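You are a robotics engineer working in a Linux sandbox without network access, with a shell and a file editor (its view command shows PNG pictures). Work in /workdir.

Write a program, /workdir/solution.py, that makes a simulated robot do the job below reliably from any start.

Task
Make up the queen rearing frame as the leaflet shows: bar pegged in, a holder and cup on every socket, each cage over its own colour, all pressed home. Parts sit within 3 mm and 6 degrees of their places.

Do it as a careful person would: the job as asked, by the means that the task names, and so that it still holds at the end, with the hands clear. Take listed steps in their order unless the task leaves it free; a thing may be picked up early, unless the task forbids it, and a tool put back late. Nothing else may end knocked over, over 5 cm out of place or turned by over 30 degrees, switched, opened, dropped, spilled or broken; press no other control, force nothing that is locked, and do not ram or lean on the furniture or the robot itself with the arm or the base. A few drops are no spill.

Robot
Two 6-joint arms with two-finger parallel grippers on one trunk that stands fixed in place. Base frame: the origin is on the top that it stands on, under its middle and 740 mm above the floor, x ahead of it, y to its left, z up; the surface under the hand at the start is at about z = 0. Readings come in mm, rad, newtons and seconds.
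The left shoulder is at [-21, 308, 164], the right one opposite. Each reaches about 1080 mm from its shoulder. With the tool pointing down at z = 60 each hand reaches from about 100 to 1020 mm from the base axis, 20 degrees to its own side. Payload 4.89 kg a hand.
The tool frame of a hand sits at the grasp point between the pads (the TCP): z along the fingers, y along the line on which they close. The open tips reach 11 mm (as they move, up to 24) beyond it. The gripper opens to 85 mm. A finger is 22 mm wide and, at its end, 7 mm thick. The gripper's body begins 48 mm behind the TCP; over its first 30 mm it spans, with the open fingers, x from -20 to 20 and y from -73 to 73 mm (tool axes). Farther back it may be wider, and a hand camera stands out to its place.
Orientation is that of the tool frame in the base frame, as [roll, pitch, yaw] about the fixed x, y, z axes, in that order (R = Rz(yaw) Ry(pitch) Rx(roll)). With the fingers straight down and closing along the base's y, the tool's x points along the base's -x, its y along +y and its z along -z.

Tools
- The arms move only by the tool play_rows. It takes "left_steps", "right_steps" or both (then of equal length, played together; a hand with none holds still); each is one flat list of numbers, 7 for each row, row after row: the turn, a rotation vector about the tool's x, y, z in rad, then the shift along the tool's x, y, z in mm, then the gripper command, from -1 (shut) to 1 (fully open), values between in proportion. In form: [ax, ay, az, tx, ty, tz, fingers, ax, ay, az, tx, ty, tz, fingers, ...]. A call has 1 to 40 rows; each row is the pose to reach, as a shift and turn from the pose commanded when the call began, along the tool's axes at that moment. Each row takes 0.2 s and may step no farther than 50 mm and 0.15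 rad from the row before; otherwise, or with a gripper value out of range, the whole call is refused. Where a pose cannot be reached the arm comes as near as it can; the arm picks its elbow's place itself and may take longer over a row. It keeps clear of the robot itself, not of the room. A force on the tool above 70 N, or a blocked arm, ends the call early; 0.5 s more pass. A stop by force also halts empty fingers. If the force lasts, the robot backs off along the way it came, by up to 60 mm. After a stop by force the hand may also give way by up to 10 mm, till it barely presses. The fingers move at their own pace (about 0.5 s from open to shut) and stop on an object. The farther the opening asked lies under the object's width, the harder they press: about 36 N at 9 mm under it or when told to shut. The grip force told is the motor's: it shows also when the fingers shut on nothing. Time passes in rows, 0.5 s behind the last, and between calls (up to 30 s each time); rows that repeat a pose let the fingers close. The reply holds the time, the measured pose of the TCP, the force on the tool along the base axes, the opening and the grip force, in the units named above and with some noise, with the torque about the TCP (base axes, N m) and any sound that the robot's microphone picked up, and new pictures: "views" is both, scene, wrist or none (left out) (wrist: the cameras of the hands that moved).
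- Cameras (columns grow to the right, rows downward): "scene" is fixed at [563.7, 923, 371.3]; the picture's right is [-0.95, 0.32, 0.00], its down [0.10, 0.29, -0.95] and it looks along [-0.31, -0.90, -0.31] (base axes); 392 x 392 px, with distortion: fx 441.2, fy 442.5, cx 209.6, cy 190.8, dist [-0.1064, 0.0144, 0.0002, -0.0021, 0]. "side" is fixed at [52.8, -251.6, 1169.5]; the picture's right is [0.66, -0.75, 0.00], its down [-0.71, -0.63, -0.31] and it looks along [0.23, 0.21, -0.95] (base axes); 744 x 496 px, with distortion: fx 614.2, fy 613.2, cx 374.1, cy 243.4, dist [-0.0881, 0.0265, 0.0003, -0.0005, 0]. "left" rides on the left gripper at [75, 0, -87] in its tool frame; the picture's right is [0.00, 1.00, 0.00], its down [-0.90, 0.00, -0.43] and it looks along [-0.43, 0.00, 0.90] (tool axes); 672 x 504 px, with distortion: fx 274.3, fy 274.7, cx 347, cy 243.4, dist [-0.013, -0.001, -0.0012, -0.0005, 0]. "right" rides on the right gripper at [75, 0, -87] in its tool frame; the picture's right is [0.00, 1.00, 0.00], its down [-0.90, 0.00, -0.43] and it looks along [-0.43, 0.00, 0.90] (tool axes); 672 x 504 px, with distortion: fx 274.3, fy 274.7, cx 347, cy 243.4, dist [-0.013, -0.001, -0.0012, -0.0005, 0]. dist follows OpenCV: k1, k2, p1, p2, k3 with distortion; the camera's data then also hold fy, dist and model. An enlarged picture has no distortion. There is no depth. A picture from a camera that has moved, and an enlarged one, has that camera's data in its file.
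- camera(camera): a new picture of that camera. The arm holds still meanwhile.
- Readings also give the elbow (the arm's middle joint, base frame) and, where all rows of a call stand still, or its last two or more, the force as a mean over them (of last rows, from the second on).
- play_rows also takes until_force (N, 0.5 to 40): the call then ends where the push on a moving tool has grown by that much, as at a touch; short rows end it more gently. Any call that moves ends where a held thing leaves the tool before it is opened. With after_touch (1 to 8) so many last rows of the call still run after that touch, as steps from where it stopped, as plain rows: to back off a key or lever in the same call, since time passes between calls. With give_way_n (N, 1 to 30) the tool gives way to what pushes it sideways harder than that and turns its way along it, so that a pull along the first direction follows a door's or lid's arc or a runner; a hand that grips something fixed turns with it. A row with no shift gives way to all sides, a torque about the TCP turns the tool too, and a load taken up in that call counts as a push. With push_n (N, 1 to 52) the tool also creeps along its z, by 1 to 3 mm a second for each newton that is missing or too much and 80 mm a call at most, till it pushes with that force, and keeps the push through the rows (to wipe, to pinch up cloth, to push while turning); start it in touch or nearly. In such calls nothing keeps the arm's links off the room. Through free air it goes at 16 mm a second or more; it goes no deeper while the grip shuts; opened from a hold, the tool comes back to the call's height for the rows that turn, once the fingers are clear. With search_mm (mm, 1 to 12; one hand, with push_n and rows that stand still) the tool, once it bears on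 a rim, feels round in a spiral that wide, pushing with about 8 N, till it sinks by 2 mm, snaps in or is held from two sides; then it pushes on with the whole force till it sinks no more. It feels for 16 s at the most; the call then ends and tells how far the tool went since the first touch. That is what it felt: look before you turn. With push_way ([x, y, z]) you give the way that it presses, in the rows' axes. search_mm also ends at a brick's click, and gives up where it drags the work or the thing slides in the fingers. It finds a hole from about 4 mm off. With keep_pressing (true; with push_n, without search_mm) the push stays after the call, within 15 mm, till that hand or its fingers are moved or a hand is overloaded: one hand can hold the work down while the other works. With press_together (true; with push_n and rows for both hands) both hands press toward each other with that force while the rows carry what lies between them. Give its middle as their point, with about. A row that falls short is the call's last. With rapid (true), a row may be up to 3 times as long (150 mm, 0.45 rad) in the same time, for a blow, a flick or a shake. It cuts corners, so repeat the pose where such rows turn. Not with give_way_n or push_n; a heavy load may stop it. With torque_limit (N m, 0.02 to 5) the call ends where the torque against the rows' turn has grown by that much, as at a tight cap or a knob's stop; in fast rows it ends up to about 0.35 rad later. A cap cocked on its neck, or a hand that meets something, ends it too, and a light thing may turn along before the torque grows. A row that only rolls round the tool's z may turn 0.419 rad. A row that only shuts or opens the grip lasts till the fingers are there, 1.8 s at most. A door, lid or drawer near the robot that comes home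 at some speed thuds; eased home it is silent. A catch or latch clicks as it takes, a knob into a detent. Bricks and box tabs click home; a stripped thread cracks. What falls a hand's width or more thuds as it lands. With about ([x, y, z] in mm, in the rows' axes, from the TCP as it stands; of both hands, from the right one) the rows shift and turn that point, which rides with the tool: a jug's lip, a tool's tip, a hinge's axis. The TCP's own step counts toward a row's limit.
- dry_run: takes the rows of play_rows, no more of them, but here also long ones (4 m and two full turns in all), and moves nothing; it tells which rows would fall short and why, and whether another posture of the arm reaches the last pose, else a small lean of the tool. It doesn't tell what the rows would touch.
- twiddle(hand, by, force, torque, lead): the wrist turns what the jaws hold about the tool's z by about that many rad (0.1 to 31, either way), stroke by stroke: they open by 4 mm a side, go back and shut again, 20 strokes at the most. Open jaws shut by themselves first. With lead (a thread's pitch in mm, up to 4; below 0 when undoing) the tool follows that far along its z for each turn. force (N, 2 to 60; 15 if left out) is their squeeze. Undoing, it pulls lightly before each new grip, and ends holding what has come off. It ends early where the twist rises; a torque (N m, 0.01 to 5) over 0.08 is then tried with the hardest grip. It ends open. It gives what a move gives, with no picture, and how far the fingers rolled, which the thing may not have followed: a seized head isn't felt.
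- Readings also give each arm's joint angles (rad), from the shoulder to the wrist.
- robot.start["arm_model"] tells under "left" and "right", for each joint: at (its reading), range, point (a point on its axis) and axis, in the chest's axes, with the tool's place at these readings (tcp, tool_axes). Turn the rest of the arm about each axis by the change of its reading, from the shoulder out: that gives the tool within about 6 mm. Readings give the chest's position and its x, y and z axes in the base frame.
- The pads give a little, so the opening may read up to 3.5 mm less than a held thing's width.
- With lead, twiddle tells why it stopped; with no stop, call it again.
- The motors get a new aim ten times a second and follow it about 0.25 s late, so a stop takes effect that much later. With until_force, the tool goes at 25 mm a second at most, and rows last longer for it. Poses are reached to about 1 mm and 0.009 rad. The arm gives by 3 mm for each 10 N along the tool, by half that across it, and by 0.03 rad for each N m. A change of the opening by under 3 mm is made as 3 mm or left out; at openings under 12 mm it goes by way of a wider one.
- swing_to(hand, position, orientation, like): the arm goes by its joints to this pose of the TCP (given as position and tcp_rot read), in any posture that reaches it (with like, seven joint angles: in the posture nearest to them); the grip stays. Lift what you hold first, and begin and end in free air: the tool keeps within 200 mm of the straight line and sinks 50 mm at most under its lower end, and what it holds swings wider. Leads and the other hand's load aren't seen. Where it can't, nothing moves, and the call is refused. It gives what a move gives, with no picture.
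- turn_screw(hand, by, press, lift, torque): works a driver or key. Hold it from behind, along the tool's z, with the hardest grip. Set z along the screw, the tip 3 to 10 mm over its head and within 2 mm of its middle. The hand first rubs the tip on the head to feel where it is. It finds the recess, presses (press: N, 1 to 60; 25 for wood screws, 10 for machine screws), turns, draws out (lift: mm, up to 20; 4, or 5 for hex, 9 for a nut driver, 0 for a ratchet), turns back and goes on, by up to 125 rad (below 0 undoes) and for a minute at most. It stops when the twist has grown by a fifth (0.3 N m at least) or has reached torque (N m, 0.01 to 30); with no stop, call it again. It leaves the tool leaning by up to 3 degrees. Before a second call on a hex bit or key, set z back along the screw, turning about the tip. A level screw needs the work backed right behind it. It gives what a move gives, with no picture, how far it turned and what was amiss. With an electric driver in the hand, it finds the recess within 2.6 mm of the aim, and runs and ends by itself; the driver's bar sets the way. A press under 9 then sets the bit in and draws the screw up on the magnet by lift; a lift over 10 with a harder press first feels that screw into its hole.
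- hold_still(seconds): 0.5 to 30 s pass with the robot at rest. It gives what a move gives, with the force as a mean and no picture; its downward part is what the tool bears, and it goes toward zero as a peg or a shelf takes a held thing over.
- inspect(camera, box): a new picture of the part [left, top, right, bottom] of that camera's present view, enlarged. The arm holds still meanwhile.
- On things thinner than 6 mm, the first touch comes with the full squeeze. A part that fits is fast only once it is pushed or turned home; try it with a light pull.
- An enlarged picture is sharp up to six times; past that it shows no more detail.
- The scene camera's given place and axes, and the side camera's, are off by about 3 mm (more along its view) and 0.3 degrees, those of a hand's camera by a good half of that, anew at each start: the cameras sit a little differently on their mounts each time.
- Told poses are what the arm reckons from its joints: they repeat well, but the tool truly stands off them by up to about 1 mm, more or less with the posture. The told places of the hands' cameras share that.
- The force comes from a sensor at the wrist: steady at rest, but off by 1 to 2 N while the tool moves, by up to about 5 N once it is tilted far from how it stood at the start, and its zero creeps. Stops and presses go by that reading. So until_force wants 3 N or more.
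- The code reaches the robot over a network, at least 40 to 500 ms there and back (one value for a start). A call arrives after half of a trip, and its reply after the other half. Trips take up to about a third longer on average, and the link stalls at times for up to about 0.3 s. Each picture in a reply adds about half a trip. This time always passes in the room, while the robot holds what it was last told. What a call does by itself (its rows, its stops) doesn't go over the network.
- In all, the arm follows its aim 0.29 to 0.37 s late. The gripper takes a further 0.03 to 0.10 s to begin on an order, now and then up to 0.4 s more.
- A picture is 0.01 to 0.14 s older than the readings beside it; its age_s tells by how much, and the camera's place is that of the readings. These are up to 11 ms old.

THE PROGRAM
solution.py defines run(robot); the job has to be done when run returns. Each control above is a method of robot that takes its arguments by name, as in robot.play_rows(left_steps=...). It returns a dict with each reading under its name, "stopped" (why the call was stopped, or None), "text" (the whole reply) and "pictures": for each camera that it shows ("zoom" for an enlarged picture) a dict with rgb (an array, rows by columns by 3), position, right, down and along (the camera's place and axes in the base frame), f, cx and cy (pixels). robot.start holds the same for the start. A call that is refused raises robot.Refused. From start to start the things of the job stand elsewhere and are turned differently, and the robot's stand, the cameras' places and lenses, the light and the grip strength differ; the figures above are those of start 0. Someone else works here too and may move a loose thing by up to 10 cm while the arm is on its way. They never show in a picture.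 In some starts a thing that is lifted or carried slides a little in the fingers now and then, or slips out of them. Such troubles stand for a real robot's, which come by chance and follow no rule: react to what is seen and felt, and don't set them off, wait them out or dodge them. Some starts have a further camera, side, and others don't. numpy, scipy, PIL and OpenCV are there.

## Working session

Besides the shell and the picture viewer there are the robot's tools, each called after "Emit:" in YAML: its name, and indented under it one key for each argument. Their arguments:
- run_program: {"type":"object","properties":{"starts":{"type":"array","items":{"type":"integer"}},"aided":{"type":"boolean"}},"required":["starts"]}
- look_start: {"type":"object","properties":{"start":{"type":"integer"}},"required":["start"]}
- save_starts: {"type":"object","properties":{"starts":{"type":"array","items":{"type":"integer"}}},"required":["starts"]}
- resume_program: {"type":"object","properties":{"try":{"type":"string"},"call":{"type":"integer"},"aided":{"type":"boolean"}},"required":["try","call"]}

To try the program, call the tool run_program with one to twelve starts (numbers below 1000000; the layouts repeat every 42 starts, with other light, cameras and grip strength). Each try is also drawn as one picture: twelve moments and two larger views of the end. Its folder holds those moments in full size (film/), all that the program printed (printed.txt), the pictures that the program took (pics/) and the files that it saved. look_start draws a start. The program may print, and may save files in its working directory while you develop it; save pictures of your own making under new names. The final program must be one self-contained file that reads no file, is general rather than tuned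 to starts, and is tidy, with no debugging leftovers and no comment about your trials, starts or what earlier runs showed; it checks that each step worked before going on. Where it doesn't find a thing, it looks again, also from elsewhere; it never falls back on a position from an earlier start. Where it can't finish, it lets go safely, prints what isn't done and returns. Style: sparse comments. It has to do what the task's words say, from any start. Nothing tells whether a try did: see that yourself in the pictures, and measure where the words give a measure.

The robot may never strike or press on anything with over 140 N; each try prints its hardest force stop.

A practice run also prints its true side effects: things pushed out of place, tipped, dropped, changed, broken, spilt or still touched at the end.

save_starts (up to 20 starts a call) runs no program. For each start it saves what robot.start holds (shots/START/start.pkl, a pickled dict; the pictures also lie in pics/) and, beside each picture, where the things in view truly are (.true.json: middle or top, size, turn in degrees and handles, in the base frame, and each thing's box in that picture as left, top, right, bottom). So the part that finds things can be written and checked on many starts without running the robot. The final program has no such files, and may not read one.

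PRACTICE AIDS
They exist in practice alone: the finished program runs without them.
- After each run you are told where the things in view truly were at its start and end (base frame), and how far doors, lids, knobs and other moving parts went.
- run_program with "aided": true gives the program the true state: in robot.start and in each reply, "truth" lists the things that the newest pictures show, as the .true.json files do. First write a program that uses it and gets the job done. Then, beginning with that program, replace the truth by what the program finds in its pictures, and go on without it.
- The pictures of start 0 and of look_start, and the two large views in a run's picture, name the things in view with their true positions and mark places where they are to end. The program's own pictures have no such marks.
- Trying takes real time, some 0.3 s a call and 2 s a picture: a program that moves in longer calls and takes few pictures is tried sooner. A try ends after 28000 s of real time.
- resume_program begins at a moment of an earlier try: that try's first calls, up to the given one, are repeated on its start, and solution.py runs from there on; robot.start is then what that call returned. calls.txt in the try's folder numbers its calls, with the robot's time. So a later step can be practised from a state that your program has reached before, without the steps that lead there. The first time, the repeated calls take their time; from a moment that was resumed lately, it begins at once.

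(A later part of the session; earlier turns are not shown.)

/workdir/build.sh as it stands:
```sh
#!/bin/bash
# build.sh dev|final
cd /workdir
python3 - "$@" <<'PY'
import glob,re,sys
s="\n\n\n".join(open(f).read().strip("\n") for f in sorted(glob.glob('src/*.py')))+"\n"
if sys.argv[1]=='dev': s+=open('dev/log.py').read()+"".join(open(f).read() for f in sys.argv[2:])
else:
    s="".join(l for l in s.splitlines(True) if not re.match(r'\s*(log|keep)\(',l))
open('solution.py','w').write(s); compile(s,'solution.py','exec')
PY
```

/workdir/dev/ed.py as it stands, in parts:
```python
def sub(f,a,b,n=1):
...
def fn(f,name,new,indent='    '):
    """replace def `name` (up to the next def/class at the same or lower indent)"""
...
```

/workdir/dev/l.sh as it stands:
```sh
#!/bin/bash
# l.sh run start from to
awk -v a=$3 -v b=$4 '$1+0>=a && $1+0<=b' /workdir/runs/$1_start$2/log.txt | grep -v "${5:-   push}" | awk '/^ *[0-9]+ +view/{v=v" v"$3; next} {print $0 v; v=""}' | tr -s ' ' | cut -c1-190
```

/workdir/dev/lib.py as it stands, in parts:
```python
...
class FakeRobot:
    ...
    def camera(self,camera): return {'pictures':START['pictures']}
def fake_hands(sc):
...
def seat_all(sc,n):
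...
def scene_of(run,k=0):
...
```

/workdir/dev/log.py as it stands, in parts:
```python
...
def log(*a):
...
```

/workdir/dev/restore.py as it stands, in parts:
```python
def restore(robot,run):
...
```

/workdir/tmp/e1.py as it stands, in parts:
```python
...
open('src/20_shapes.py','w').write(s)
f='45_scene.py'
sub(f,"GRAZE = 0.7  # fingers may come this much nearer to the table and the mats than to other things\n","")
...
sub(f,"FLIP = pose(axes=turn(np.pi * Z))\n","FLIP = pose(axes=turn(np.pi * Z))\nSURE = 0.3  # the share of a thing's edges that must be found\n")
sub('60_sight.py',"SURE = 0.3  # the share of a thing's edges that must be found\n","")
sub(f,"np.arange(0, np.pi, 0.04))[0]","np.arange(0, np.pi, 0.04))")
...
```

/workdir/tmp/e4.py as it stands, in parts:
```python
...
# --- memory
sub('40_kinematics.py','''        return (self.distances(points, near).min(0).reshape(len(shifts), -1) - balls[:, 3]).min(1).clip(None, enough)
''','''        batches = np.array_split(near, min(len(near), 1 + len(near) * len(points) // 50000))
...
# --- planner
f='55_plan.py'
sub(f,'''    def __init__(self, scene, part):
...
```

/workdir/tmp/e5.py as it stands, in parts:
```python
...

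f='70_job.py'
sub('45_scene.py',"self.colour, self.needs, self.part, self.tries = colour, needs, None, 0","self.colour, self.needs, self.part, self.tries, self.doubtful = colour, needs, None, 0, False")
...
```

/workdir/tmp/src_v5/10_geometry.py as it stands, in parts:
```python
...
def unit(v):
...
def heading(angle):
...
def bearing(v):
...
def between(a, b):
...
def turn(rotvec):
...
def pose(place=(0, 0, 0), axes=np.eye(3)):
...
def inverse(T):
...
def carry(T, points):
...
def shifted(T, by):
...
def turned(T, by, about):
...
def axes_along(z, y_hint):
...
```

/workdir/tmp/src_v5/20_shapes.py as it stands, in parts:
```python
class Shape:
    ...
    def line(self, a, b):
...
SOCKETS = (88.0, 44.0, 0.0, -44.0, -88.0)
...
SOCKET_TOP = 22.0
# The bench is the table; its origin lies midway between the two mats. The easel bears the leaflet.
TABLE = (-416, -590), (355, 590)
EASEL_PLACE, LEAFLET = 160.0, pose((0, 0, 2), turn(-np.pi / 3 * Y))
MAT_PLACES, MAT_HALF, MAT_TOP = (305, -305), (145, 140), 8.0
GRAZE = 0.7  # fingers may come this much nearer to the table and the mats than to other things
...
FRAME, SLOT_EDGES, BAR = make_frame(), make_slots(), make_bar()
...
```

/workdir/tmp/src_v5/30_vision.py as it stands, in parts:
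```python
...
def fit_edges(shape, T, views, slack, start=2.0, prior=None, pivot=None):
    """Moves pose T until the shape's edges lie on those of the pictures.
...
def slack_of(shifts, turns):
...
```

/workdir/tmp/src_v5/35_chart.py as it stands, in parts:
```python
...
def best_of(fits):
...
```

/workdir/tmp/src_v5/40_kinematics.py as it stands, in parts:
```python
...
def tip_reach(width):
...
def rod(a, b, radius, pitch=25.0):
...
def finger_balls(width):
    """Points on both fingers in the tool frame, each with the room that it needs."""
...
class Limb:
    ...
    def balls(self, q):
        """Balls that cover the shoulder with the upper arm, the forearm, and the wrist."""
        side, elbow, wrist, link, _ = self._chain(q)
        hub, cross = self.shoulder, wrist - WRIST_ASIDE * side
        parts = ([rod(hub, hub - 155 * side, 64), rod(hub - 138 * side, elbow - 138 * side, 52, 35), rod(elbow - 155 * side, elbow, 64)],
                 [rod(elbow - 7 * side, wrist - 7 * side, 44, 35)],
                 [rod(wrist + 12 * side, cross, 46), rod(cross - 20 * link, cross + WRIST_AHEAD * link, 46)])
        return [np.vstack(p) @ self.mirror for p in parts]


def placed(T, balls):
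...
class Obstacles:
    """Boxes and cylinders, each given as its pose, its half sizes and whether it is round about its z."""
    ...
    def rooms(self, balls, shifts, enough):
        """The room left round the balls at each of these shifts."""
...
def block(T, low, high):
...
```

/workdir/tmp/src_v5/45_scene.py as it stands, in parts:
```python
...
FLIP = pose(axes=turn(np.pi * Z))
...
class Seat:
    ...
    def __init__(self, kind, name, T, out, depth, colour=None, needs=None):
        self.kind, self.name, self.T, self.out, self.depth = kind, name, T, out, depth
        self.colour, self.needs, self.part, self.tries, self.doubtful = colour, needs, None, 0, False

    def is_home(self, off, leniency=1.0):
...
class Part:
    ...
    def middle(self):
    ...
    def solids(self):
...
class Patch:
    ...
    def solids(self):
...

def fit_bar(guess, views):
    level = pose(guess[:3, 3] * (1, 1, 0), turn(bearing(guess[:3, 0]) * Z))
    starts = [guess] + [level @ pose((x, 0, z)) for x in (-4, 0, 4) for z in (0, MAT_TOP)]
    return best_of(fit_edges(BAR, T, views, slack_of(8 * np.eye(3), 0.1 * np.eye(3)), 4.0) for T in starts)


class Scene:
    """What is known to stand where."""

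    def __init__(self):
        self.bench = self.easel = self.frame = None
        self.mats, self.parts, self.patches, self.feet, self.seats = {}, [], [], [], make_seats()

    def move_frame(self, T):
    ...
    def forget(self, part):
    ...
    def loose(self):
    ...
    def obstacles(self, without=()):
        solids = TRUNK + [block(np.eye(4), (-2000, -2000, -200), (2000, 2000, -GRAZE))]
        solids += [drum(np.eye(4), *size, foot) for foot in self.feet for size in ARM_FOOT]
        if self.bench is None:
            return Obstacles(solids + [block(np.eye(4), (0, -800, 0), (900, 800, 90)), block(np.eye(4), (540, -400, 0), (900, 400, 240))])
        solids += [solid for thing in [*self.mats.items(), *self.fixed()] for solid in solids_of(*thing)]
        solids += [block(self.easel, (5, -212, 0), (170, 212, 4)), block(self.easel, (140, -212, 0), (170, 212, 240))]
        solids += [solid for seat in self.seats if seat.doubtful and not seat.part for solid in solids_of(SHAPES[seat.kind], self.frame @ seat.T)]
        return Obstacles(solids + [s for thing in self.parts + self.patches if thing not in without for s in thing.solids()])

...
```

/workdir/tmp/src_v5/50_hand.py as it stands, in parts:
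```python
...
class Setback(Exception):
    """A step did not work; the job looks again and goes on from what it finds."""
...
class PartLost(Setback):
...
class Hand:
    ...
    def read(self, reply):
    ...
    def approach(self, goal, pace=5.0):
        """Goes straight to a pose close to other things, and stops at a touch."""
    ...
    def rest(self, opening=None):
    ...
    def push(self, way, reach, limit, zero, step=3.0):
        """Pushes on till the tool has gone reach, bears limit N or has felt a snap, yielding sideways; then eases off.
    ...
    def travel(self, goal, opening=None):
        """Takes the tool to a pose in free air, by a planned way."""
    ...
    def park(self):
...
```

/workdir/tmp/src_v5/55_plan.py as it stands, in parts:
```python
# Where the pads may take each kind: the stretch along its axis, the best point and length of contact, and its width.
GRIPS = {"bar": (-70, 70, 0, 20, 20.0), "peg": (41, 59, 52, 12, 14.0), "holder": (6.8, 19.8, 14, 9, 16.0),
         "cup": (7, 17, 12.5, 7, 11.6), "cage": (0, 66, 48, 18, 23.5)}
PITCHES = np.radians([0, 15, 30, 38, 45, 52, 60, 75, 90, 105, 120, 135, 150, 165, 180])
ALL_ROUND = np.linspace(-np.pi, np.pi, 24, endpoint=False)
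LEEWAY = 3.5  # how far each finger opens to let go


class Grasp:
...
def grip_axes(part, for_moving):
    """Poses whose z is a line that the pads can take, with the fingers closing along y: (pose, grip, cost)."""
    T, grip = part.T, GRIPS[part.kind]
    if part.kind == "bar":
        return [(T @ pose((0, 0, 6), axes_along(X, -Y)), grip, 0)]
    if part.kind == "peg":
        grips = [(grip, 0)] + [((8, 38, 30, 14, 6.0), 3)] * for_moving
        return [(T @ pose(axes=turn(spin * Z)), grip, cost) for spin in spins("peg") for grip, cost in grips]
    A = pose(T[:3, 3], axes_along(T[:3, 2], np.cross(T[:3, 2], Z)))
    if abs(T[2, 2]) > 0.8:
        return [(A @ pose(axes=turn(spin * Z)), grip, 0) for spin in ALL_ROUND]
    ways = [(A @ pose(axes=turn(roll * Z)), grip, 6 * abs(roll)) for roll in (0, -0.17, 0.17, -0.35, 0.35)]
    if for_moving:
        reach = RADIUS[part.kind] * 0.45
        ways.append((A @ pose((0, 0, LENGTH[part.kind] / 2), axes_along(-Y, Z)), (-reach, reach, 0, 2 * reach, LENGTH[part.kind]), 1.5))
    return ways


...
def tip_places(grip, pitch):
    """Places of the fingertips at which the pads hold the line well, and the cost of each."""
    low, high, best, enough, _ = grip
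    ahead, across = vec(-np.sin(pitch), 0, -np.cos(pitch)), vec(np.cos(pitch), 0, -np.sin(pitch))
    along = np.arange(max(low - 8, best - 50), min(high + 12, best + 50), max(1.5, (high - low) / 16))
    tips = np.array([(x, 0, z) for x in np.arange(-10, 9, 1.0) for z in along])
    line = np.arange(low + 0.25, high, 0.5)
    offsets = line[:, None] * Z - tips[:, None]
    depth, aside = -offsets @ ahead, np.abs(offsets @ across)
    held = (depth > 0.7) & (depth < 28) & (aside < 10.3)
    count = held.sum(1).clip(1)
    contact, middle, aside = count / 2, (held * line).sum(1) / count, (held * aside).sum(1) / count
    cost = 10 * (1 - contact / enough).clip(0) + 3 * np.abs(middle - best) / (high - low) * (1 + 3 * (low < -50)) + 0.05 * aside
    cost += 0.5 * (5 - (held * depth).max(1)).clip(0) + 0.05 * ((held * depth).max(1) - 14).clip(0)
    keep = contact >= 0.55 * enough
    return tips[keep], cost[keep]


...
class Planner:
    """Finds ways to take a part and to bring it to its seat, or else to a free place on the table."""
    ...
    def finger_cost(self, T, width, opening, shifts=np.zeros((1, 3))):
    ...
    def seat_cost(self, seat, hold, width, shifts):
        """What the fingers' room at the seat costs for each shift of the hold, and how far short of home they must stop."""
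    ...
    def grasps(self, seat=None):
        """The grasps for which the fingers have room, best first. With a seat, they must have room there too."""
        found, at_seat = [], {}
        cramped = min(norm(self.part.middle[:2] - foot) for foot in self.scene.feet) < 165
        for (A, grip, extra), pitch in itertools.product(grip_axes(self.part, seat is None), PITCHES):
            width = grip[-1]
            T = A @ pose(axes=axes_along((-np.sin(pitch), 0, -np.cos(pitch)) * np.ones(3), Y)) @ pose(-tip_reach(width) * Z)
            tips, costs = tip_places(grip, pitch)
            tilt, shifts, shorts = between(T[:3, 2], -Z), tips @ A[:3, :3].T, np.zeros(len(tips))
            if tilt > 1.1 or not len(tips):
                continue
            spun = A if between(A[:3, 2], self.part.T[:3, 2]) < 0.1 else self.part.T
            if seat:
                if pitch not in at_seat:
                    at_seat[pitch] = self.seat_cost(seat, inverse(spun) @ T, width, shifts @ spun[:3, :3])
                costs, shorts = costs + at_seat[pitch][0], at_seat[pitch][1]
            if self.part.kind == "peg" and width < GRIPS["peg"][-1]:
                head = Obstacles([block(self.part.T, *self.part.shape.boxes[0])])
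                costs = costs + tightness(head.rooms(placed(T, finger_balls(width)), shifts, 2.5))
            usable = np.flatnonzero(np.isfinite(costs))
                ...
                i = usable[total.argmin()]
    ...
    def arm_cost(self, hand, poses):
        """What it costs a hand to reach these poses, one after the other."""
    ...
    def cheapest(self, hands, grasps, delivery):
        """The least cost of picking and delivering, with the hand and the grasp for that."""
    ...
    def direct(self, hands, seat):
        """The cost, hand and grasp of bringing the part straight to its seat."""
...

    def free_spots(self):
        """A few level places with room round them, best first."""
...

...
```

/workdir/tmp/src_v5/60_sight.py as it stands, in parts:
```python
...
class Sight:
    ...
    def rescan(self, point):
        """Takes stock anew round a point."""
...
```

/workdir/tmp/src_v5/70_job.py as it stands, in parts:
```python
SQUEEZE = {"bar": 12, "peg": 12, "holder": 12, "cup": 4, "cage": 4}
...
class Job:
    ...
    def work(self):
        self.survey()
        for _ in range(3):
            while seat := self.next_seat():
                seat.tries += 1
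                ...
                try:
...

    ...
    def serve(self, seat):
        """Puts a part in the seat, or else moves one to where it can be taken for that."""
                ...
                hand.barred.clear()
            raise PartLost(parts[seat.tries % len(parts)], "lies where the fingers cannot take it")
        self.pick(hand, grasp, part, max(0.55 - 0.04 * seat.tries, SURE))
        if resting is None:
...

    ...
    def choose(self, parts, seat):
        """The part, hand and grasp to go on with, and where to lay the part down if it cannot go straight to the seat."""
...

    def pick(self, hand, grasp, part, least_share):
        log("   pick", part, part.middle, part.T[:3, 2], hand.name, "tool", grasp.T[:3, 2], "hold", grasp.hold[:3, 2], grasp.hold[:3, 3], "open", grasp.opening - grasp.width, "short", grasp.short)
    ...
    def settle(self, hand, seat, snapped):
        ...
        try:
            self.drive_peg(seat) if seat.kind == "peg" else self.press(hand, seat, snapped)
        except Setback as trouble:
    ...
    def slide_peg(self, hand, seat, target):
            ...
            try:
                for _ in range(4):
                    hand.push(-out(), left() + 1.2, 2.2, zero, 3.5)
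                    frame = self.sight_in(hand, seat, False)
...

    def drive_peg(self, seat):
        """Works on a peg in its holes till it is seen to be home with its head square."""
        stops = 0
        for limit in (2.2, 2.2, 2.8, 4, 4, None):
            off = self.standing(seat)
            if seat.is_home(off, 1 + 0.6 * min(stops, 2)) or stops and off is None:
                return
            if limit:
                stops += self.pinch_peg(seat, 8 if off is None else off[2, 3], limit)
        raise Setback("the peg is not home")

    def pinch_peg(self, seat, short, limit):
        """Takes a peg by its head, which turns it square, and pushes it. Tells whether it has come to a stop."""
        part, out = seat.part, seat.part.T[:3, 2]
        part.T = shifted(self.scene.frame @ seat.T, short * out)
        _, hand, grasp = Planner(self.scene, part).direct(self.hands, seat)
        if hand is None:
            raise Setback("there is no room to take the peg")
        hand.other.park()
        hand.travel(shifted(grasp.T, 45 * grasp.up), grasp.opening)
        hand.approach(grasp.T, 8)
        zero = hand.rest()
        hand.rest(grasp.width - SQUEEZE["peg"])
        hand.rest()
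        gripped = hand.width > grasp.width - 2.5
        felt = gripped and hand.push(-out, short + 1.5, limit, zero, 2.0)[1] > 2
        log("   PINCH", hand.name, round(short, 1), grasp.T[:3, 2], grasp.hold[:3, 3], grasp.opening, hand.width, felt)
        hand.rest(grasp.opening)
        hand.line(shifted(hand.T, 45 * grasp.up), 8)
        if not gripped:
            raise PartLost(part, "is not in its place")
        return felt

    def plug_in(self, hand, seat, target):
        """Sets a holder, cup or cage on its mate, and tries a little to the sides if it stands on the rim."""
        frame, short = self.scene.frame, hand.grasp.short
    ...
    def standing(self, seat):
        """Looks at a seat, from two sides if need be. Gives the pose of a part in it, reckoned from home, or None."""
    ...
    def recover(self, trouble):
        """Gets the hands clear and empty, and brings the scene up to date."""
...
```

```bash
cd /workdir && cat src/10_geometry.py | head -60; cat dev/ed.py; sed -n 1,84p src/20_shapes.py
```

```text
"""Makes up the queen rearing frame: bar, pegs, holders, cups and cages, in the leaflet's order.

Lengths are in mm and angles in rad. A pose is a 4 x 4 matrix in the base frame.
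"""
import copy
import functools
import heapq
import itertools

import cv2
import numpy as np
from scipy import ndimage, optimize
from scipy.spatial.transform import Rotation

X, Y, Z = np.eye(3)
norm = np.linalg.norm


def vec(*values):
    return np.array(values, float)


def unit(v):
    return v / max(norm(v), 1e-12)


def heading(angle):
    return vec(np.cos(angle), np.sin(angle), 0)


def bearing(v):
    return np.arctan2(v[1], v[0])


def wrap(angle):
    return (angle + np.pi) % (2 * np.pi) - np.pi


def between(a, b):
    return np.arccos(np.clip(unit(a) @ unit(b), -1, 1))


def turn(rotvec):
    return cv2.Rodrigues(np.asarray(rotvec, float))[0]


def rotvec(matrix):
    return Rotation.from_matrix(matrix[:3, :3]).as_rotvec()


def pose(place=(0, 0, 0), axes=np.eye(3)):
    T = np.eye(4)
    T[:3, :3], T[:3, 3] = axes, place
    return T


def inverse(T):
    return pose(-T[:3, :3].T @ T[:3, 3], T[:3, :3].T)


def sub(f,a,b,n=1):
    s=open('/workdir/src/'+f).read(); assert s.count(a)>=1,(f,a); assert n==0 or s.count(a)==n,(f,a,s.count(a)); open('/workdir/src/'+f,'w').write(s.replace(a,b))
def fn(f,name,new,indent='    '):
    """replace def `name` (up to the next def/class at the same or lower indent)"""
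    import re
    s=open('/workdir/src/'+f).read(); m=list(re.finditer(r'^%sdef %s\('%(indent,name),s,re.M)); assert len(m)==1,(f,name,len(m)); i=m[0].start()
    e=re.search(r'\n\n+(?=%s(def |@)|\S)'%indent,s[i:]); j=i+e.start()+1 if e else len(s)
    open('/workdir/src/'+f,'w').write(s[:i]+new.strip('\n')+'\n'+s[j:] if new.strip() else s[:i]+s[j:].lstrip('\n'))
class Shape:
    """A rigid thing in its own frame: the edges that a camera sees, and the convex pieces that hide them."""

    def __init__(self, pitch):
        self.pitch = pitch
        self.points, self.tangents = np.zeros((0, 3)), np.zeros((0, 3))
        self.cones, self.knees, self.pieces, self.hulls, self.boxes, self.barrels = [], [], [], [], [], []

    def _add(self, points, tangents):
        self.points = np.vstack([self.points, points])
        self.tangents = np.vstack([self.tangents, np.broadcast_to(tangents, points.shape)])

    def line(self, a, b):
        a, b = vec(*a), vec(*b)
        n = max(2, int(norm(b - a) / self.pitch))
        self._add(a + np.outer((np.arange(n) + 0.7) / (n + 0.4), b - a), unit(b - a))

    def circle(self, centre, radius, u=X, v=Y, pitch=None):
        t = np.linspace(0, 2 * np.pi, max(16, int(7 * radius / (pitch or self.pitch))), endpoint=False)[:, None]
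        self._add(vec(*centre) + radius * (np.cos(t) * u + np.sin(t) * v), np.cos(t) * v - np.sin(t) * u)

    def box(self, a, b, edges=False):
        low, high = np.minimum(a, b).astype(float), np.maximum(a, b).astype(float)
        corners = np.array(list(itertools.product(*zip(low, high))))
        self.boxes.append((low, high))
        self.hulls.append(corners)
        self.pieces.append(np.column_stack([np.vstack([np.eye(3), -np.eye(3)]), np.r_[high, -low] - 0.1]))
        if edges:
            for p, q in itertools.combinations(corners, 2):
                if np.count_nonzero(p - q) == 1:
                    self.line(p, q)

    def lathe(self, profile, at=(0, 0), outlined=True):
        """A convex solid round z, from (z, radius) pairs."""
        t = np.linspace(0, 2 * np.pi, 16, endpoint=False)
        ring, at = np.column_stack([np.cos(t), np.sin(t), 0 * t]), vec(*at, 0)
        planes = [[0, 0, -1, -profile[0][0] - 0.05], [0, 0, 1, profile[-1][0] - 0.05]]
        slopes = [(r1 - r0) / (z1 - z0) for (z0, r0), (z1, r1) in zip(profile, profile[1:])]
        self.knees += [(at + z * Z, r, slopes[i:i + 2]) for i, (z, r) in enumerate(profile[1:-1])]
        for (z0, r0), (z1, r1), slope in zip(profile, profile[1:], slopes):
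            planes += list(np.column_stack([ring - slope * Z, ring @ at + 0.975 * r0 - 0.05 - slope * z0]))
            if outlined and z1 - z0 > 2.5:
                self.cones.append((at, z0, r0, z1, r1))
        self.pieces.append(np.array(planes))
        self.barrels.append((max(r for _, r in profile), profile[0][0], profile[-1][0], at[:2]))
        self.hulls.append(np.vstack([at + r * ring + z * Z for z, r in profile]))

    def mount(self, other, at, edges=True):
        """Adds another shape, shifted to a place."""
        at = vec(*at)
        self.pieces += [np.column_stack([p[:, :3], p[:, 3] + p[:, :3] @ at]) for p in other.pieces]
        self.hulls += [hull + at for hull in other.hulls]
        if edges:
            self._add(other.points + at, other.tangents)
            self.cones += [(c + at * (1, 1, 0), z0 + at[2], r0, z1 + at[2], r1) for c, z0, r0, z1, r1 in other.cones]
            self.knees += [(centre + at, r, slopes) for centre, r, slopes in other.knees]

    def hides(self, points, eye):
        hidden = np.zeros(len(points), bool)
        for planes in self.pieces:
            room = planes[:, 3] - points @ planes[:, :3].T
            rate = (eye - points) @ planes[:, :3].T
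            t = room / np.where(np.abs(rate) < 1e-9, 1e-9, rate)
            enter = np.where(rate <= -1e-9, t, 0).max(1).clip(0)
            hidden |= enter < np.where(rate > -1e-9, t, 1).min(1).clip(None, 1)
        return hidden

    def edges(self, eye):
        """The points of the creases and outlines that show from eye, and their tangents."""
        points, tangents = [self.points], [self.tangents]
        for at, z0, r0, z1, r1 in self.cones:
            d = eye - at
            reach = (r0 + (r1 - r0) * (d[2] - z0) / (z1 - z0)) / max(np.hypot(d[0], d[1]), 1e-6)
            if abs(reach) < 0.9:
                n = max(2, int((z1 - z0) / self.pitch))
                share = ((np.arange(n) + 0.5) / n)[:, None]
                for side in (-1, 1):
                    out = heading(bearing(d) + side * np.arccos(reach))
                    a, b = at + r0 * out + z0 * Z, at + r1 * out + z1 * Z
                    points.append(a + share * (b - a))
                    tangents.append(np.tile(unit(b - a), (n, 1)))
        for centre, r, slopes in self.knees:
            t = np.arange(0, 2 * np.pi, 1 / r)
            ring = np.column_stack([np.cos(t), np.sin(t), 0 * t])
```

```bash
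cd /workdir && cat > tmp/p.py <<'E'
exec(open('/workdir/dev/ed.py').read())
sub('10_geometry.py','import copy\n','import collections\nimport copy\n')
sub('40_kinematics.py','rod(elbow - 7 * side, wrist - 7 * side, 44, 35)','rod(elbow - 7 * side, wrist - 7 * side + 30 * unit(wrist - elbow), 44, 35)')
sub('45_scene.py',"""        solids += [solid for seat in self.seats if seat.doubtful""","""        solids.append(block(self.bench, *FURNITURE))
        solids += [solid for seat in self.seats if seat.doubtful""")
sub('20_shapes.py',"TABLE = (-416, -590), (355, 590)\n","TABLE = (-416, -590), (355, 590)\nFURNITURE = (345, -1200, 0), (1000, 1200, 200)  # what stands behind the table\n")
sub('55_plan.py','''# Where the pads may take each kind: the stretch along its axis, the best point and length of contact, and its width.
GRIPS = {"bar": (-70, 70, 0, 20, 20.0), "peg": (41, 59, 52, 12, 14.0), "holder": (6.8, 19.8, 14, 9, 16.0),
         "cup": (7, 17, 12.5, 7, 11.6), "cage": (0, 66, 48, 18, 23.5)}
''','''# Where the pads may take a part: the stretch along its axis, the best point and length of contact, and its width.
# Flat sides can also be taken on a line that lies higher than the axis by rise.
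Grip = collections.namedtuple("Grip", "low high best enough width rise", defaults=[0])
GRIPS = {"bar": Grip(-70, 70, 0, 20, 20.0), "peg": Grip(41, 59, 52, 12, 14.0), "holder": Grip(6.8, 19.8, 14, 9, 16.0),
         "cup": Grip(7, 17, 12.5, 7, 11.6), "cage": Grip(0, 66, 48, 18, 23.5)}
''')
sub('55_plan.py','''        return [(T @ pose((0, 0, 6), axes_along(X, -Y)), grip, 0)]
''','''        grips = [(grip, 0)] + [(Grip(x - 12, x + 12, x, 20, 20.0, 7), 3 + abs(x) / 20) for x in SOCKETS[1:4]]
        return [(T @ pose((0, 0, 6), axes_along(X, -Y)), grip, cost) for grip, cost in grips]
''')
sub('55_plan.py','''[(grip, 0)] + [((8, 38, 30, 14, 6.0), 3)] * for_moving''','''[(grip, 0), (grip._replace(rise=4), 4)] + [(Grip(8, 38, 30, 14, 6.0), 3)] * for_moving''')
sub('55_plan.py','''axes_along(-Y, Z)), (-reach, reach,''','''axes_along(-Y, Z)), Grip(-reach, reach,''')
sub('55_plan.py','low, high, best, enough, _ = grip','low, high, best, enough, _, rise = grip')
sub('55_plan.py','return tips[keep], cost[keep]','return tips[keep] + rise * X, cost[keep]')
sub('55_plan.py','width = grip[-1]','width = grip.width')
sub('55_plan.py','GRIPS["peg"][-1]','GRIPS["peg"].width')
sub('55_plan.py','''                if pitch not in at_seat:
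                    at_seat[pitch] = self.seat_cost(seat, inverse(spun) @ T, width, shifts @ spun[:3, :3])
                costs, shorts = costs + at_seat[pitch][0], at_seat[pitch][1]
''','''                if (grip, pitch) not in at_seat:
                    at_seat[grip, pitch] = self.seat_cost(seat, inverse(spun) @ T, width, shifts @ spun[:3, :3])
                costs, shorts = costs + at_seat[grip, pitch][0], at_seat[grip, pitch][1]
''')
sub('55_plan.py','''    def free_spots(self):''','''    def in_place(self, hands, seat):
        """The cost, hand and grasp of taking hold of a part that is in its seat already."""
        return self.cheapest(hands, [grasp for grasp in self.grasps(seat) if abs(grasp.T[2, 1]) < 0.1], lambda *_: (0, None))

    def free_spots(self):''')
E
python3 tmp/p.py; cat > tmp/t51.py <<'E'
exec(open('/workdir/dev/lib.py').read())
import time
for run,kind,i in (('041_start37','bar',0),('041_start32','peg',1)):
    sc=scene_of(run,0); H=fake_hands(sc)
    if kind=='peg':
        sc.parts=[p for p in sc.parts if p.kind!='bar']; seat_all(sc,1)
    for p in sc.loose():
        if p.kind==kind:
            t=time.time(); c,h,g=Planner(sc,p).direct(H,sc.seats[i]); print(run,p.middle,c,h and h.name,g and (g.T[:3,3],g.T[:3,2],g.hold[:3,3],g.opening),time.time()-t)
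seen=set()
for f in sorted(glob.glob('runs/0[34]*/scenes.pkl')+glob.glob('runs/029*/scenes.pkl'))[::-1]:
    run=f.split('/')[1]; n=run.split('start')[1]
    if n in seen: continue
    seen.add(n); sc=scene_of(run,0); H=fake_hands(sc); sc.parts=[]; seat_all(sc,18); out=[]
    for s in sc.seats[1:3]:
        c,h,g=Planner(sc,s.part).in_place(H,s); out.append((round(float(c),1),h and h.name[0],g and round(float(np.degrees(between(g.T[:3,2],-Z))))))
    print(n,out,end=' | ')
E
python3 tmp/t51.py
```

```text
041_start37 [392.12 586.56  11.11] 5.28807441743707 left (array([391.56, 586.71,  33.92]), array([ 0.  , -0.01, -1.  ]), array([ 0.5 , -0.  , 33.81]), 29.0) 1.8393425941467285
041_start32 [531.22 520.48   7.98] 7.199117761737718 left (array([535.76, 493.65,  33.73]), array([-0.04,  0.04, -1.  ]), array([-55.5 ,   0.  ,  26.97]), 23.0) 0.7489259243011475
041_start32 [543.18 451.69   9.31] 1.2346961537057677 left (array([518.73, 446.57,  34.07]), array([-0.02,  0.04, -1.  ]), array([-53.71,   0.  ,  32.16]), 23.0) 0.655174970626831
41 [(1.1, 'l', 15), (1.1, 'l', 15)] | 39 [(1.1, 'l', 15), (0.8, 'l', 15)] | 38 [(0.9, 'l', 15), (1.1, 'l', 15)] | 37 [(0.9, 'l', 15), (1.1, 'l', 15)] | 36 [(1.0, 'r', 15), (1.3, 'l', 15)] | 35 [(1.1, 'l', 15), (0.7, 'l', 15)] | 34 [(0.8, 'l', 15), (1.1, 'l', 15)] | 32 [(1.1, 'l', 15), (0.7, 'l', 15)] | 30 [(1.1, 'l', 15), (0.7, 'l', 15)] | 29 [(1.1, 'l', 15), (1.6, 'r', 15)] | 7 [(0.9, 'l', 15), (1.3, 'l', 15)] | 4 [(1.2, 'l', 15), (0.9, 'l', 15)] | 28 [(1.4, 'l', 15), (1.0, 'l', 15)] | 27 [(1.1, 'l', 15), (1.4, 'l', 15)] | 25 [(1.4, 'l', 15), (1.1, 'l', 15)] | 23 [(1.3, 'l', 15), (1.1, 'l', 15)] | 21 [(1.0, 'l', 15), (1.4, 'l', 15)] | 17 [(0.9, 'l', 15), (1.2, 'l', 15)] | 13 [(1.1, 'l', 15), (1.4, 'l', 15)] | 11 [(0.9, 'l', 15), (1.3, 'l', 15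)] | 1 [(1.1, 'l', 15), (0.8, 'l', 15)] | 9 [(1.0, 'l', 15), (1.3, 'l', 15)] | 5 [(1.2, 'l', 15), (1.1, 'l', 15)] | 31 [(1.0, 'r', 15), (1.4, 'l', 15)] | 24 [(1.1, 'l', 15), (1.4, 'l', 15)] | 22 [(1.3, 'l', 15), (1.1, 'l', 15)] | 19 [(0.9, 'l', 15), (1.3, 'l', 15)] | 18 [(0.8, 'l', 15), (1.1, 'l', 15)] | 16 [(1.3, 'l', 15), (1.2, 'l', 15)] | 15 [(1.1, 'l', 15), (1.4, 'l', 15)] | 10 [(1.1, 'l', 15), (0.7, 'l', 15)] | 8 [(0.9, 'r', 15), (1.3, 'l', 15)] | 6 [(0.8, 'l', 15), (1.1, 'l', 15)] | 40 [(0.9, 'l', 15), (1.2, 'l', 15)] | 33 [(1.0, 'l', 15), (0.9, 'r', 15)] | 3 [(1.4, 'l', 15), (1.1, 'l', 15)] | 20 [(0.8, 'l', 15), (1.1, 'l', 15)] | 14 [(1.3, 'l', 15), (0.9, 'l', 15)] | 12 [(1.1, 'l', 15), (0.8, 'l', 15)] | 2 [(1.1, 'r', 15), (1.2, 'l', 15)] | 0 [(1.0, 'l', 15), (1.3, 'l', 15)] | 
```

```bash
cd /workdir && cat > tmp/p.py <<'E'
exec(open('/workdir/dev/ed.py').read())
sub('55_plan.py','''    def free_spots(self):''','''    def shoves(self):
        """Where shut fingertips can begin to push the part aside, or to topple a bar that is not upright: (cost, pose, way)."""
        part, found = self.part, []
        heights = carry(part.T, np.vstack(part.shape.hulls))[:, 2]
        levels, ways = heights.min() + np.arange(2.5, np.ptp(heights) - 2, 3.5)[:4], [heading(angle) for angle in ALL_ROUND]
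        if part.kind == "bar":
            across = unit(np.cross(part.T[:3, 0], Z))
            ways = [way for way in (across, -across) if way @ part.T[:3, 2] < 0.5]
            levels = levels if part.T[2, 2] > 0.7 else [carry(part.T, [(0, y, 0) for y in (-10, 10)])[:, 2].max() - 4]
        own, balls = Obstacles(part.solids()), placed(part.T, part.balls()) + (0, 0, 1, -2)
        for way, z, spin in itertools.product(ways, levels, ALL_ROUND[::6]):
            T = pose((*part.middle[:2], z + tip_reach(0)), axes_along(-Z, turn(spin * Z) @ way))
            backs = np.outer(np.arange(8, 70, 2), -way)
            T = shifted(T, backs[np.argmax(own.rooms(placed(T, finger_balls(0)), backs, 3) > 2.5)])
            path = np.outer(np.linspace(0, SHOVE, 7), way)
            in_the_way = -self.obstacles.rooms(balls, path[2:], 0).sum()
            found.append((self.finger_cost(T, 0, 0, path).max() + 0.5 * in_the_way + 0.1 * z, T, way))
        return sorted((shove for shove in found if shove[0] < np.inf), key=lambda shove: shove[0])

    def shoving(self, hands):
        """The hand, its first pose and its way for a shove, if possible one after which the part can be taken."""
        plans, before = {}, self.part.T
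        for (_, T, way), hand in itertools.product(self.shoves(), hands):
            if tuple(way) not in plans and self.arm_cost(hand, [T, shifted(T, SHOVE * way), shifted(T, 50 * Z)]) < np.inf:
                plans[tuple(way)] = hand, T, way
                self.part.T = shifted(before, (SHOVE - 3) * way)
                cost = Planner(self.scene, self.part).taking(hands)[0]
                self.part.T = before
                if cost < np.inf:
                    return hand, T, way
        return next(iter(plans.values()), (None, None, None))

    def free_spots(self):''')
fn('55_plan.py','in_place','''
    def taking(self, hands, seat=None):
        """The cost, hand and grasp of just taking hold of the part, which may be in its seat."""
        return self.cheapest(hands, self.grasps(seat), lambda *_: (0, None))
''')
sub('55_plan.py',"LEEWAY = 3.5  # how far each finger opens to let go\n","LEEWAY = 3.5  # how far each finger opens to let go\nSHOVE = 30.0\n")
sub('60_sight.py','SHOVES','SHIFTS',0)
fn('45_scene.py','fit_bar','''
def fit_bar(guess, views):
    """The bar's pose near a guess. If it does not seem to be upright, it is also sought on its sides and upside down."""
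    level = pose(carry(guess, (0, 0, 6)) * (1, 1, 0), turn(bearing(guess[:3, 0]) * Z))
    fit = lambda starts: best_of(fit_edges(BAR, T, views, slack_of(8 * np.eye(3), 0.1 * np.eye(3)), 4.0) for T in starts)
    upright = fit([guess] + [level @ pose((x, 0, z)) for x in (-4, 0, 4) for z in (0, MAT_TOP)])
    if upright[1] > 0.55:
        return upright
    rolls = [pose((0, 6, 10), turn(np.pi / 2 * X)), pose((0, -6, 10), turn(-np.pi / 2 * X)), pose(SOCKET_TOP * Z, turn(np.pi * X))]
    rolled = fit(level @ end @ pose((0, y, 4)) @ roll for end in (np.eye(4), FLIP) for y in (-6, 0, 6) for roll in rolls)
    log("     bar rolled", upright[1], rolled[1], rolled[0][:3, 2])
    return best_of([upright, rolled])
''','')
sub('45_scene.py','''        self.colour, self.needs, self.part, self.tries, self.doubtful = colour, needs, None, 0, False
''','''        self.colour, self.needs, self.part, self.doubtful = colour, needs, None, False
        self.tries = self.stops = self.pinches = 0
''')
fn('45_scene.py','is_home','''
    def is_deep(self, off):
        """Whether a part with this pose, reckoned from its home, is in far enough. Felt stops make up for some depth."""
        return off is not None and off[2, 3] < (1.2 + 0.7 * min(self.stops, 2) if self.kind == "peg" else 2.0)

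    def is_home(self, off):
        return self.is_deep(off) and abs(bearing(off[:3, 0])) < 0.04 + 0.01 * min(self.pinches, 4)
''')
fn('70_job.py','drive_peg','''
    def drive_peg(self, seat):
        """Works on a peg in its holes till it is seen to be home with its head square."""
        stops = seat.stops
        for limit in (2.2, 2.2, 2.8, 4, 4, None):
            off = self.standing(seat)
            if seat.is_home(off) or off is None and seat.stops > stops:
                return
            if limit:
                self.pinch_peg(seat, 8 if off is None else off[2, 3], 0 if seat.is_deep(off) else limit)
        raise Setback("the peg is not home")
''')
fn('70_job.py','pinch_peg','''
    def pinch_peg(self, seat, short, limit):
        """Takes a peg by its head, which turns it square, and pushes it with up to limit N."""
        part, out = seat.part, seat.part.T[:3, 2]
        part.T = shifted(self.scene.frame @ seat.T, short * out)
        _, hand, grasp = Planner(self.scene, part).taking(self.hands, seat)
        if hand is None:
            raise Setback("there is no room to take the peg")
        hand.other.park()
        hand.travel(shifted(grasp.T, 45 * grasp.up), grasp.opening)
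        hand.approach(grasp.T, 8)
        zero = hand.rest()
        hand.rest(grasp.width - SQUEEZE["peg"])
        hand.rest()
        gripped = hand.width > grasp.width - 2.5
        seat.pinches += 1
        if gripped and limit and hand.push(-out, short + 1.5, limit, zero, 2.0)[1] > 2:
            seat.stops += 1
        log("   PINCH", hand.name, round(short, 1), limit, grasp.T[:3, 2], grasp.opening, hand.width, seat.stops)
        hand.rest(grasp.opening)
        hand.line(shifted(hand.T, 45 * grasp.up), 8)
        if not gripped:
            raise PartLost(part, "is not in its place")
''')
sub('70_job.py','''            raise PartLost(parts[seat.tries % len(parts)], "lies where the fingers cannot take it")
''','''            part = parts[seat.tries % len(parts)]
            self.shove(part)
            raise PartLost(part, "lay where the fingers could not take it")
''')
sub('70_job.py','''    def pick(self, hand''','''    def shove(self, part):
        hand, T, way = Planner(self.scene, part).shoving(self.hands)
        log("   SHOVE", part, part.middle, hand and (hand.name, T[:3, 3], way))
        if hand:
            hand.other.park()
            hand.travel(shifted(T, 50 * Z), 0)
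            if not hand.line(T, 8, until_force=5):
                hand.line(shifted(T, SHOVE * way), 3, until_force=5)
            hand.line(shifted(hand.T, 50 * Z - 3 * way), 12)

    def pick(self, hand''')
sub('70_job.py','''        for _ in range(3):
            while seat''','''        for _ in range(4):
            while seat''')
E
python3 tmp/p.py; grep -n "pick bar" -B6 runs/041_start29/log.txt | head -12 | cut -c1-150
cat > dev/e44.py <<'E'
def truth(robot,name):
    r=robot.camera(camera='scene'); return [(t['centre'],t.get('tilt'),t.get('turn',t.get('yaw'))) for t in r.get('truth',[]) if t['name']==name]
def tries(job,seat,until):
    for i in range(5):
        try:
            if until(): return
            seat.tries=1; job.serve(seat)
        except Setback as e: log('SETBACK',e); job.recover(e)
def run(robot):
    job=restore(robot,RUN); sc=job.scene; sc.parts+=job.stock; seat=sc.seats[0]
    bar=lambda:next((p for p in sc.parts if p.kind=='bar'),None)
    for sign,more in((1,0),(-1,0),(1,1)):
        part,h,g,_=job.choose([bar()],seat); job.pick(h,g,part,0.4)
        T=shifted(turned(g.T,sign*1.0*g.T[:3,0],carry(part.T,(0,0,6))),16*Z)
        try: h.travel(shifted(T,50*Z)); h.line(T,8,until_force=5)
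        except Setback as e: log('tilt failed',e); job.recover(e); continue
        h.held=None; h.rest(45); h.line(shifted(h.T,-70*h.T[:3,2]+30*Z),10); sc.forget(part)
        log('TRUE',truth(robot,'cell bar'))
        job.sight.rescan(part.middle)
        if more and bar():
            b=bar(); keepT=b.T; b.T=b.T@pose((0,0,12),turn(np.pi*X)); job.shove(b); sc.forget(b); log('TRUE',truth(robot,'cell bar')); job.sight.rescan(part.middle)
        tries(job,seat,lambda:bar() and bar().T[2,2]>0.9); log('TRUE after',truth(robot,'cell bar'))
    for kind in ('holder','peg','cup','cage'):
        p=[p for p in sc.loose() if p.kind==kind][0]; job.shove(p); sc.forget(p); job.sight.rescan(p.middle)
RUN='041_start29'
E
./build.sh dev dev/restore.py dev/e44.py
```

```text
90- 291         view 70 look call 141
91- 294         view 71 look call 143
92- 294   patch yellow [ 461. -368.] 816 [('cage', 0.6, 0.87)]
93- 294      -> yellow cage [ 459.5 -367.7   20.2] [-0.7 -0.7 -0. ]
94- 294 SEAT the bar 1 MB 266 cpu 58
95- 294     direct 3.11
96: 294    pick bar [441.5 291.7  18.1] [ 0.1 -0.   1. ] left tool [-0.1  0.  -1. ] hold [-0.  0. -1.] [-2.5  0.  27.8] open 9.00 short 0
--
105- 328 bar [446.6 289.1   6.5] [ 0. -0.  1.] 0.70
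106- 339         view 76 look call 164
107- 342         view 77 look call 166
108- 342 bar [447.  289.2   7.4] [ 0. -0.  1.]
```

Emit:
resume_program:
  try: "041_start29"
  call: 143
  aided: true

```text
start 29: the program crashed; ended at 292 s after 2 calls; force stops 0; side effects: none; picture: runs/043_start29/film.png
truly, at the start (base frame, mm): rearing frame middle [320.0, -120.0, 41.0], turned -90.0 degrees; cell bar middle [441.0, 292.0, 19.0], turned 62.0 degrees; locking peg middle [258.0, 103.0, 17.0], turned 39.0 degrees; locking peg middle [421.0, 120.0, 15.0], turned 116.0 degrees; cell cup middle [252.0, -359.0, 17.0], turned -67.0 degrees; cell cup middle [325.0, -451.0, 17.0], turned -14.0 degrees; cell cup middle [288.0, -356.0, 17.0], turned 90.0 degrees; cell cup middle [417.0, -441.0, 17.0], turned 57.0 degrees; cell cup middle [297.0, -417.0, 17.0], turned -39.0 degrees; cup holder middle [65.0, 275.0, 8.0], turned -32.0 degrees; queen cage middle [277.0, -554.0, 20.0], turned 3.0 degrees; queen cage middle [460.0, -368.0, 20.0], turned 176.0 degrees; cup holder middle [188.0, 6.0, 8.0], turned 149.0 degrees; queen cage middle [422.0, -151.0, 12.0], turned 89.0 degrees; cup holder middle [194.0, 178.0, 16.0], turned 180.0 degrees; queen cage middle [275.0, -501.0, 20.0], turned -13.0 degrees
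truly, at the end (base frame, mm): rearing frame middle [320.0, -120.0, 41.0], turned -90.0 degrees; cell bar middle [441.0, 292.0, 19.0], turned 62.0 degrees; locking peg middle [258.0, 103.0, 17.0], turned 39.0 degrees; locking peg middle [421.0, 120.0, 15.0], turned 116.0 degrees; cell cup middle [252.0, -359.0, 17.0], turned -67.0 degrees; cell cup middle [325.0, -451.0, 17.0], turned -14.0 degrees; cell cup middle [288.0, -356.0, 17.0], turned 90.0 degrees; cell cup middle [417.0, -441.0, 17.0], turned 57.0 degrees; cell cup middle [297.0, -417.0, 17.0], turned -39.0 degrees; cup holder middle [65.0, 275.0, 8.0], turned -32.0 degrees; queen cage middle [277.0, -554.0, 20.0], turned 3.0 degrees; queen cage middle [460.0, -368.0, 20.0], turned 176.0 degrees; cup holder middle [188.0, 6.0, 8.0], turned 149.0 degrees; queen cage middle [422.0, -151.0, 12.0], turned 89.0 degrees; queen cage middle [275.0, -501.0, 20.0], turned -13.0 degrees; queen cage middle [463.0, -438.0, 20.0], turned -119.0 degrees
Traceback (most recent call last):
  File "solution.py", line 2329, in run
    job=restore(robot,RUN); sc=job.scene; sc.parts+=job.stock; seat=sc.seats[0]
  File "solution.py", line 2313, in restore
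    s=[k for k in S if k['clock']<=robot.start['clock']+1][-1]
      ~~~~~~~~~~~~~~~~~~~~~~~~~~~~~~~~~~~~~~~~~~~~~~~~~~~~^^^^
IndexError: list index out of range
```

```bash
cd /workdir && dev/l.sh 043 29 0 9999 "follow\|grip" | cut -c1-170
```

```text
(no output)
```

```bash
cd /workdir && sed -i "s/s=\[k for k in S if k\['clock'\]<=robot.start\['clock'\]+1\]\[-1\]/s=([k for k in S if k['clock']<=robot.start['clock']+4] or S[:1])[-1]/" dev/restore.py && sed -n 141,146p runs/041_start29/calls.txt && ./build.sh dev dev/restore.py dev/e44.py
```

```text
141 287.4 s inspect
142 291.4 s play_rows
143 291.5 s inspect
144 294.6 s play_rows
145 294.7 s inspect
146 300.8 s play_rows
```

Emit:
resume_program:
  try: "041_start29"
  call: 143
  aided: true

```text
start 29: the program ran to its end; ended at 652 s after 169 calls; force stops 0; side effects: none; picture: runs/044_start29/film.png
truly, at the start (base frame, mm): rearing frame middle [320.0, -120.0, 41.0], turned -90.0 degrees; cell bar middle [441.0, 292.0, 19.0], turned 62.0 degrees; locking peg middle [258.0, 103.0, 17.0], turned 39.0 degrees; locking peg middle [421.0, 120.0, 15.0], turned 116.0 degrees; cell cup middle [252.0, -359.0, 17.0], turned -67.0 degrees; cell cup middle [325.0, -451.0, 17.0], turned -14.0 degrees; cell cup middle [288.0, -356.0, 17.0], turned 90.0 degrees; cell cup middle [417.0, -441.0, 17.0], turned 57.0 degrees; cell cup middle [297.0, -417.0, 17.0], turned -39.0 degrees; cup holder middle [65.0, 275.0, 8.0], turned -32.0 degrees; queen cage middle [277.0, -554.0, 20.0], turned 3.0 degrees; queen cage middle [460.0, -368.0, 20.0], turned 176.0 degrees; cup holder middle [188.0, 6.0, 8.0], turned 149.0 degrees; queen cage middle [422.0, -151.0, 12.0], turned 89.0 degrees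; cup holder middle [194.0, 178.0, 16.0], turned 180.0 degrees; queen cage middle [275.0, -501.0, 20.0], turned -13.0 degrees
truly, at the end (base frame, mm): rearing frame middle [320.0, -120.0, 41.0], turned -90.0 degrees; cell bar middle [429.0, 299.0, 19.0], turned 63.0 degrees; locking peg middle [269.0, 104.0, 15.0], turned 26.0 degrees; locking peg middle [423.0, 118.0, 15.0], turned 116.0 degrees; cell cup middle [252.0, -359.0, 17.0], turned -67.0 degrees; cell cup middle [298.0, -451.0, 14.0], turned -91.0 degrees; cell cup middle [288.0, -356.0, 17.0], turned 90.0 degrees; cell cup middle [417.0, -441.0, 17.0], turned 57.0 degrees; cell cup middle [297.0, -417.0, 17.0], turned -39.0 degrees; cup holder middle [65.0, 275.0, 8.0], turned -32.0 degrees; queen cage middle [277.0, -552.0, 20.0], turned 91.0 degrees; cup holder middle [168.0, 263.0, 8.0], turned -130.0 degrees; queen cage middle [457.0, -366.0, 20.0], turned 134.0 degrees; cup holder middle [188.0, 6.0, 8.0], turned 149.0 degrees; queen cage middle [397.0, -151.0, 12.0], turned 179.0 degrees; cup holder middle [196.0, 176.0, 16.0], turned -94.0 degrees
```

```bash
cd /workdir && dev/l.sh 044 29 0 9999 "follow\|grip" | cut -c1-170
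```

```text
 0 direct 3.11
 0 pick bar [441.5 291.7 18.1] [ 0.1 -0. 1. ] left tool [-0.1 0. -1. ] hold [-0. 0. -1.] [-2.5 0. 27.8] open 9.00 short 0
 332 TRUE [([436.0, 294.0, 19.0], 0, 63.0)]
 338 bar [436. 294.3 6.9] [ 0. -0. 1.] 0.67 v2 v3
 349 bar [435.6 294.6 7.5] [ 0. -0. 1.] v4 v5
 349 TRUE after [([436.0, 294.0, 19.0], 0, 63.0)]
 349 direct 2.59
 349 pick bar [435.8 294.6 18.5] [ 0. -0. 1.] left tool [-0. 0. -1.] hold [-0. 0. -1.] [-2.5 0. 26.8] open 9.00 short 0
 379 tilt failed no free way for the left arm
 384 push 11.10 [0. 0. 0.] 19.80 
 386 push 9.00 [-0.6 0.2 -0.6] 19.80 
 387 push 7.10 [-0.3 0.3 -0.2] 19.80 
 389 push 4.70 [ 0.2 0.5 -0.5] 19.80 
 390 push 2.80 [ 0.3 0.7 -0.9] 19.80 
 392 push 1.50 [0.2 0.7 1. ] 19.80 
 394 push 0.80 [-0.2 -1.3 3.9] 19.80 
 403 bar [435.8 294.6 6.6] [ 0. -0. 1.] 0.66 v8 v9
 416 bar [435.8 295.1 7.5] [ 0. -0. 1.] v10 v11
 416 direct 2.59
 416 pick bar [436. 295. 18.5] [ 0. -0. 1.] left tool [-0. 0. -1.] hold [-0. 0. -1.] [-2.5 -0. 26.8] open 9.00 short 0
 457 TRUE [([429.0, 299.0, 19.0], 0, 63.0)]
 462 bar [429.3 298.9 6.7] [-0. 0. 1.] 0.71 v14 v15
 474 bar [428.5 299.7 7.8] [ 0. -0. 1.] v16 v17
 474 SHOVE bar [428.6 299.7 8.8] ('left', array([410.8, 308.8, 39.8]), array([ 0.9, -0.5, 0. ]))
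 484 stopped: stopped in row 8 (left hand): the force on the tool changed by as much [411. 308.8 40.7] [-0.3 0.1 0. ]
 486 TRUE [([429.0, 299.0, 19.0], 0, 63.0)]
 490 bar [429.4 298.8 6.7] [-0. 0. 1.] 0.71 v18 v19
 497 bar [428.8 299.2 7.3] [ 0. -0. 1.] v20 v21
 497 TRUE after [([429.0, 299.0, 19.0], 0, 63.0)]
 497 SHOVE holder [168.1 263. 7.6] None
 505 gone holder [ 64.9 274.9 8.1] v22
 511 patch white [156. 357.] 38 [('holder', 0.0, 0.0), ('cage', 0.0, 0.0)] v23 v24 v25
 520 patch white [166. 263.] 98 [('holder', 0.7, 0.86), ('cage', 0.0, 0.0)] v26 v27
 520 -> holder [168.1 262.8 8.1] [-0.8 0.6 -0. ]
 520 SHOVE peg [257.7 103.1 16.6] ('left', array([222.9, 112.4, 33.8]), array([ 1. , -0.3, 0. ]))
 552 patch orange [272. 99.] 259 [('cup', 0.35, 0.85), ('peg', 0.52, 0.71)] v28 v29 v30 v31
 552 -> peg [269.3 104.9 15.8] [ 0.5 -0.9 0. ]
 552 SHOVE cup [ 325.3 -451. 16.2] ('right', array([ 347.3, -451. , 33.9]), array([-1., -0., 0.]))
 590 patch orange [ 298. -450.] 97 [('cup', 0.7, 0.92), ('peg', 0.0, 0.0)] v32 v33 v34 v35
 590 -> cup [ 298.3 -450.4 13.7] [-1. 0. -0.]
 602 patch white [ 159. -328.] 461 [('holder', 0.0, 0.0), ('cage', 0.0, 0.0)] v36 v37
 602 SHOVE red cage [ 422.1 -150. 11.9] ('left', array([ 450.1, -150. , 26.3]), array([-1., -0., 0.]))
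 644 patch white [ 368. -262.] 140 [('holder', 0.0, 0.0), ('cage', 0.0, 0.0)] v38 v39 v40 v41
 651 patch red [ 397. -151.] 748 [('cage', 0.71, 0.95)] v42 v43
 651 -> red cage [ 396.6 -150.6 11.2] [ 0. 1. -0.]
```

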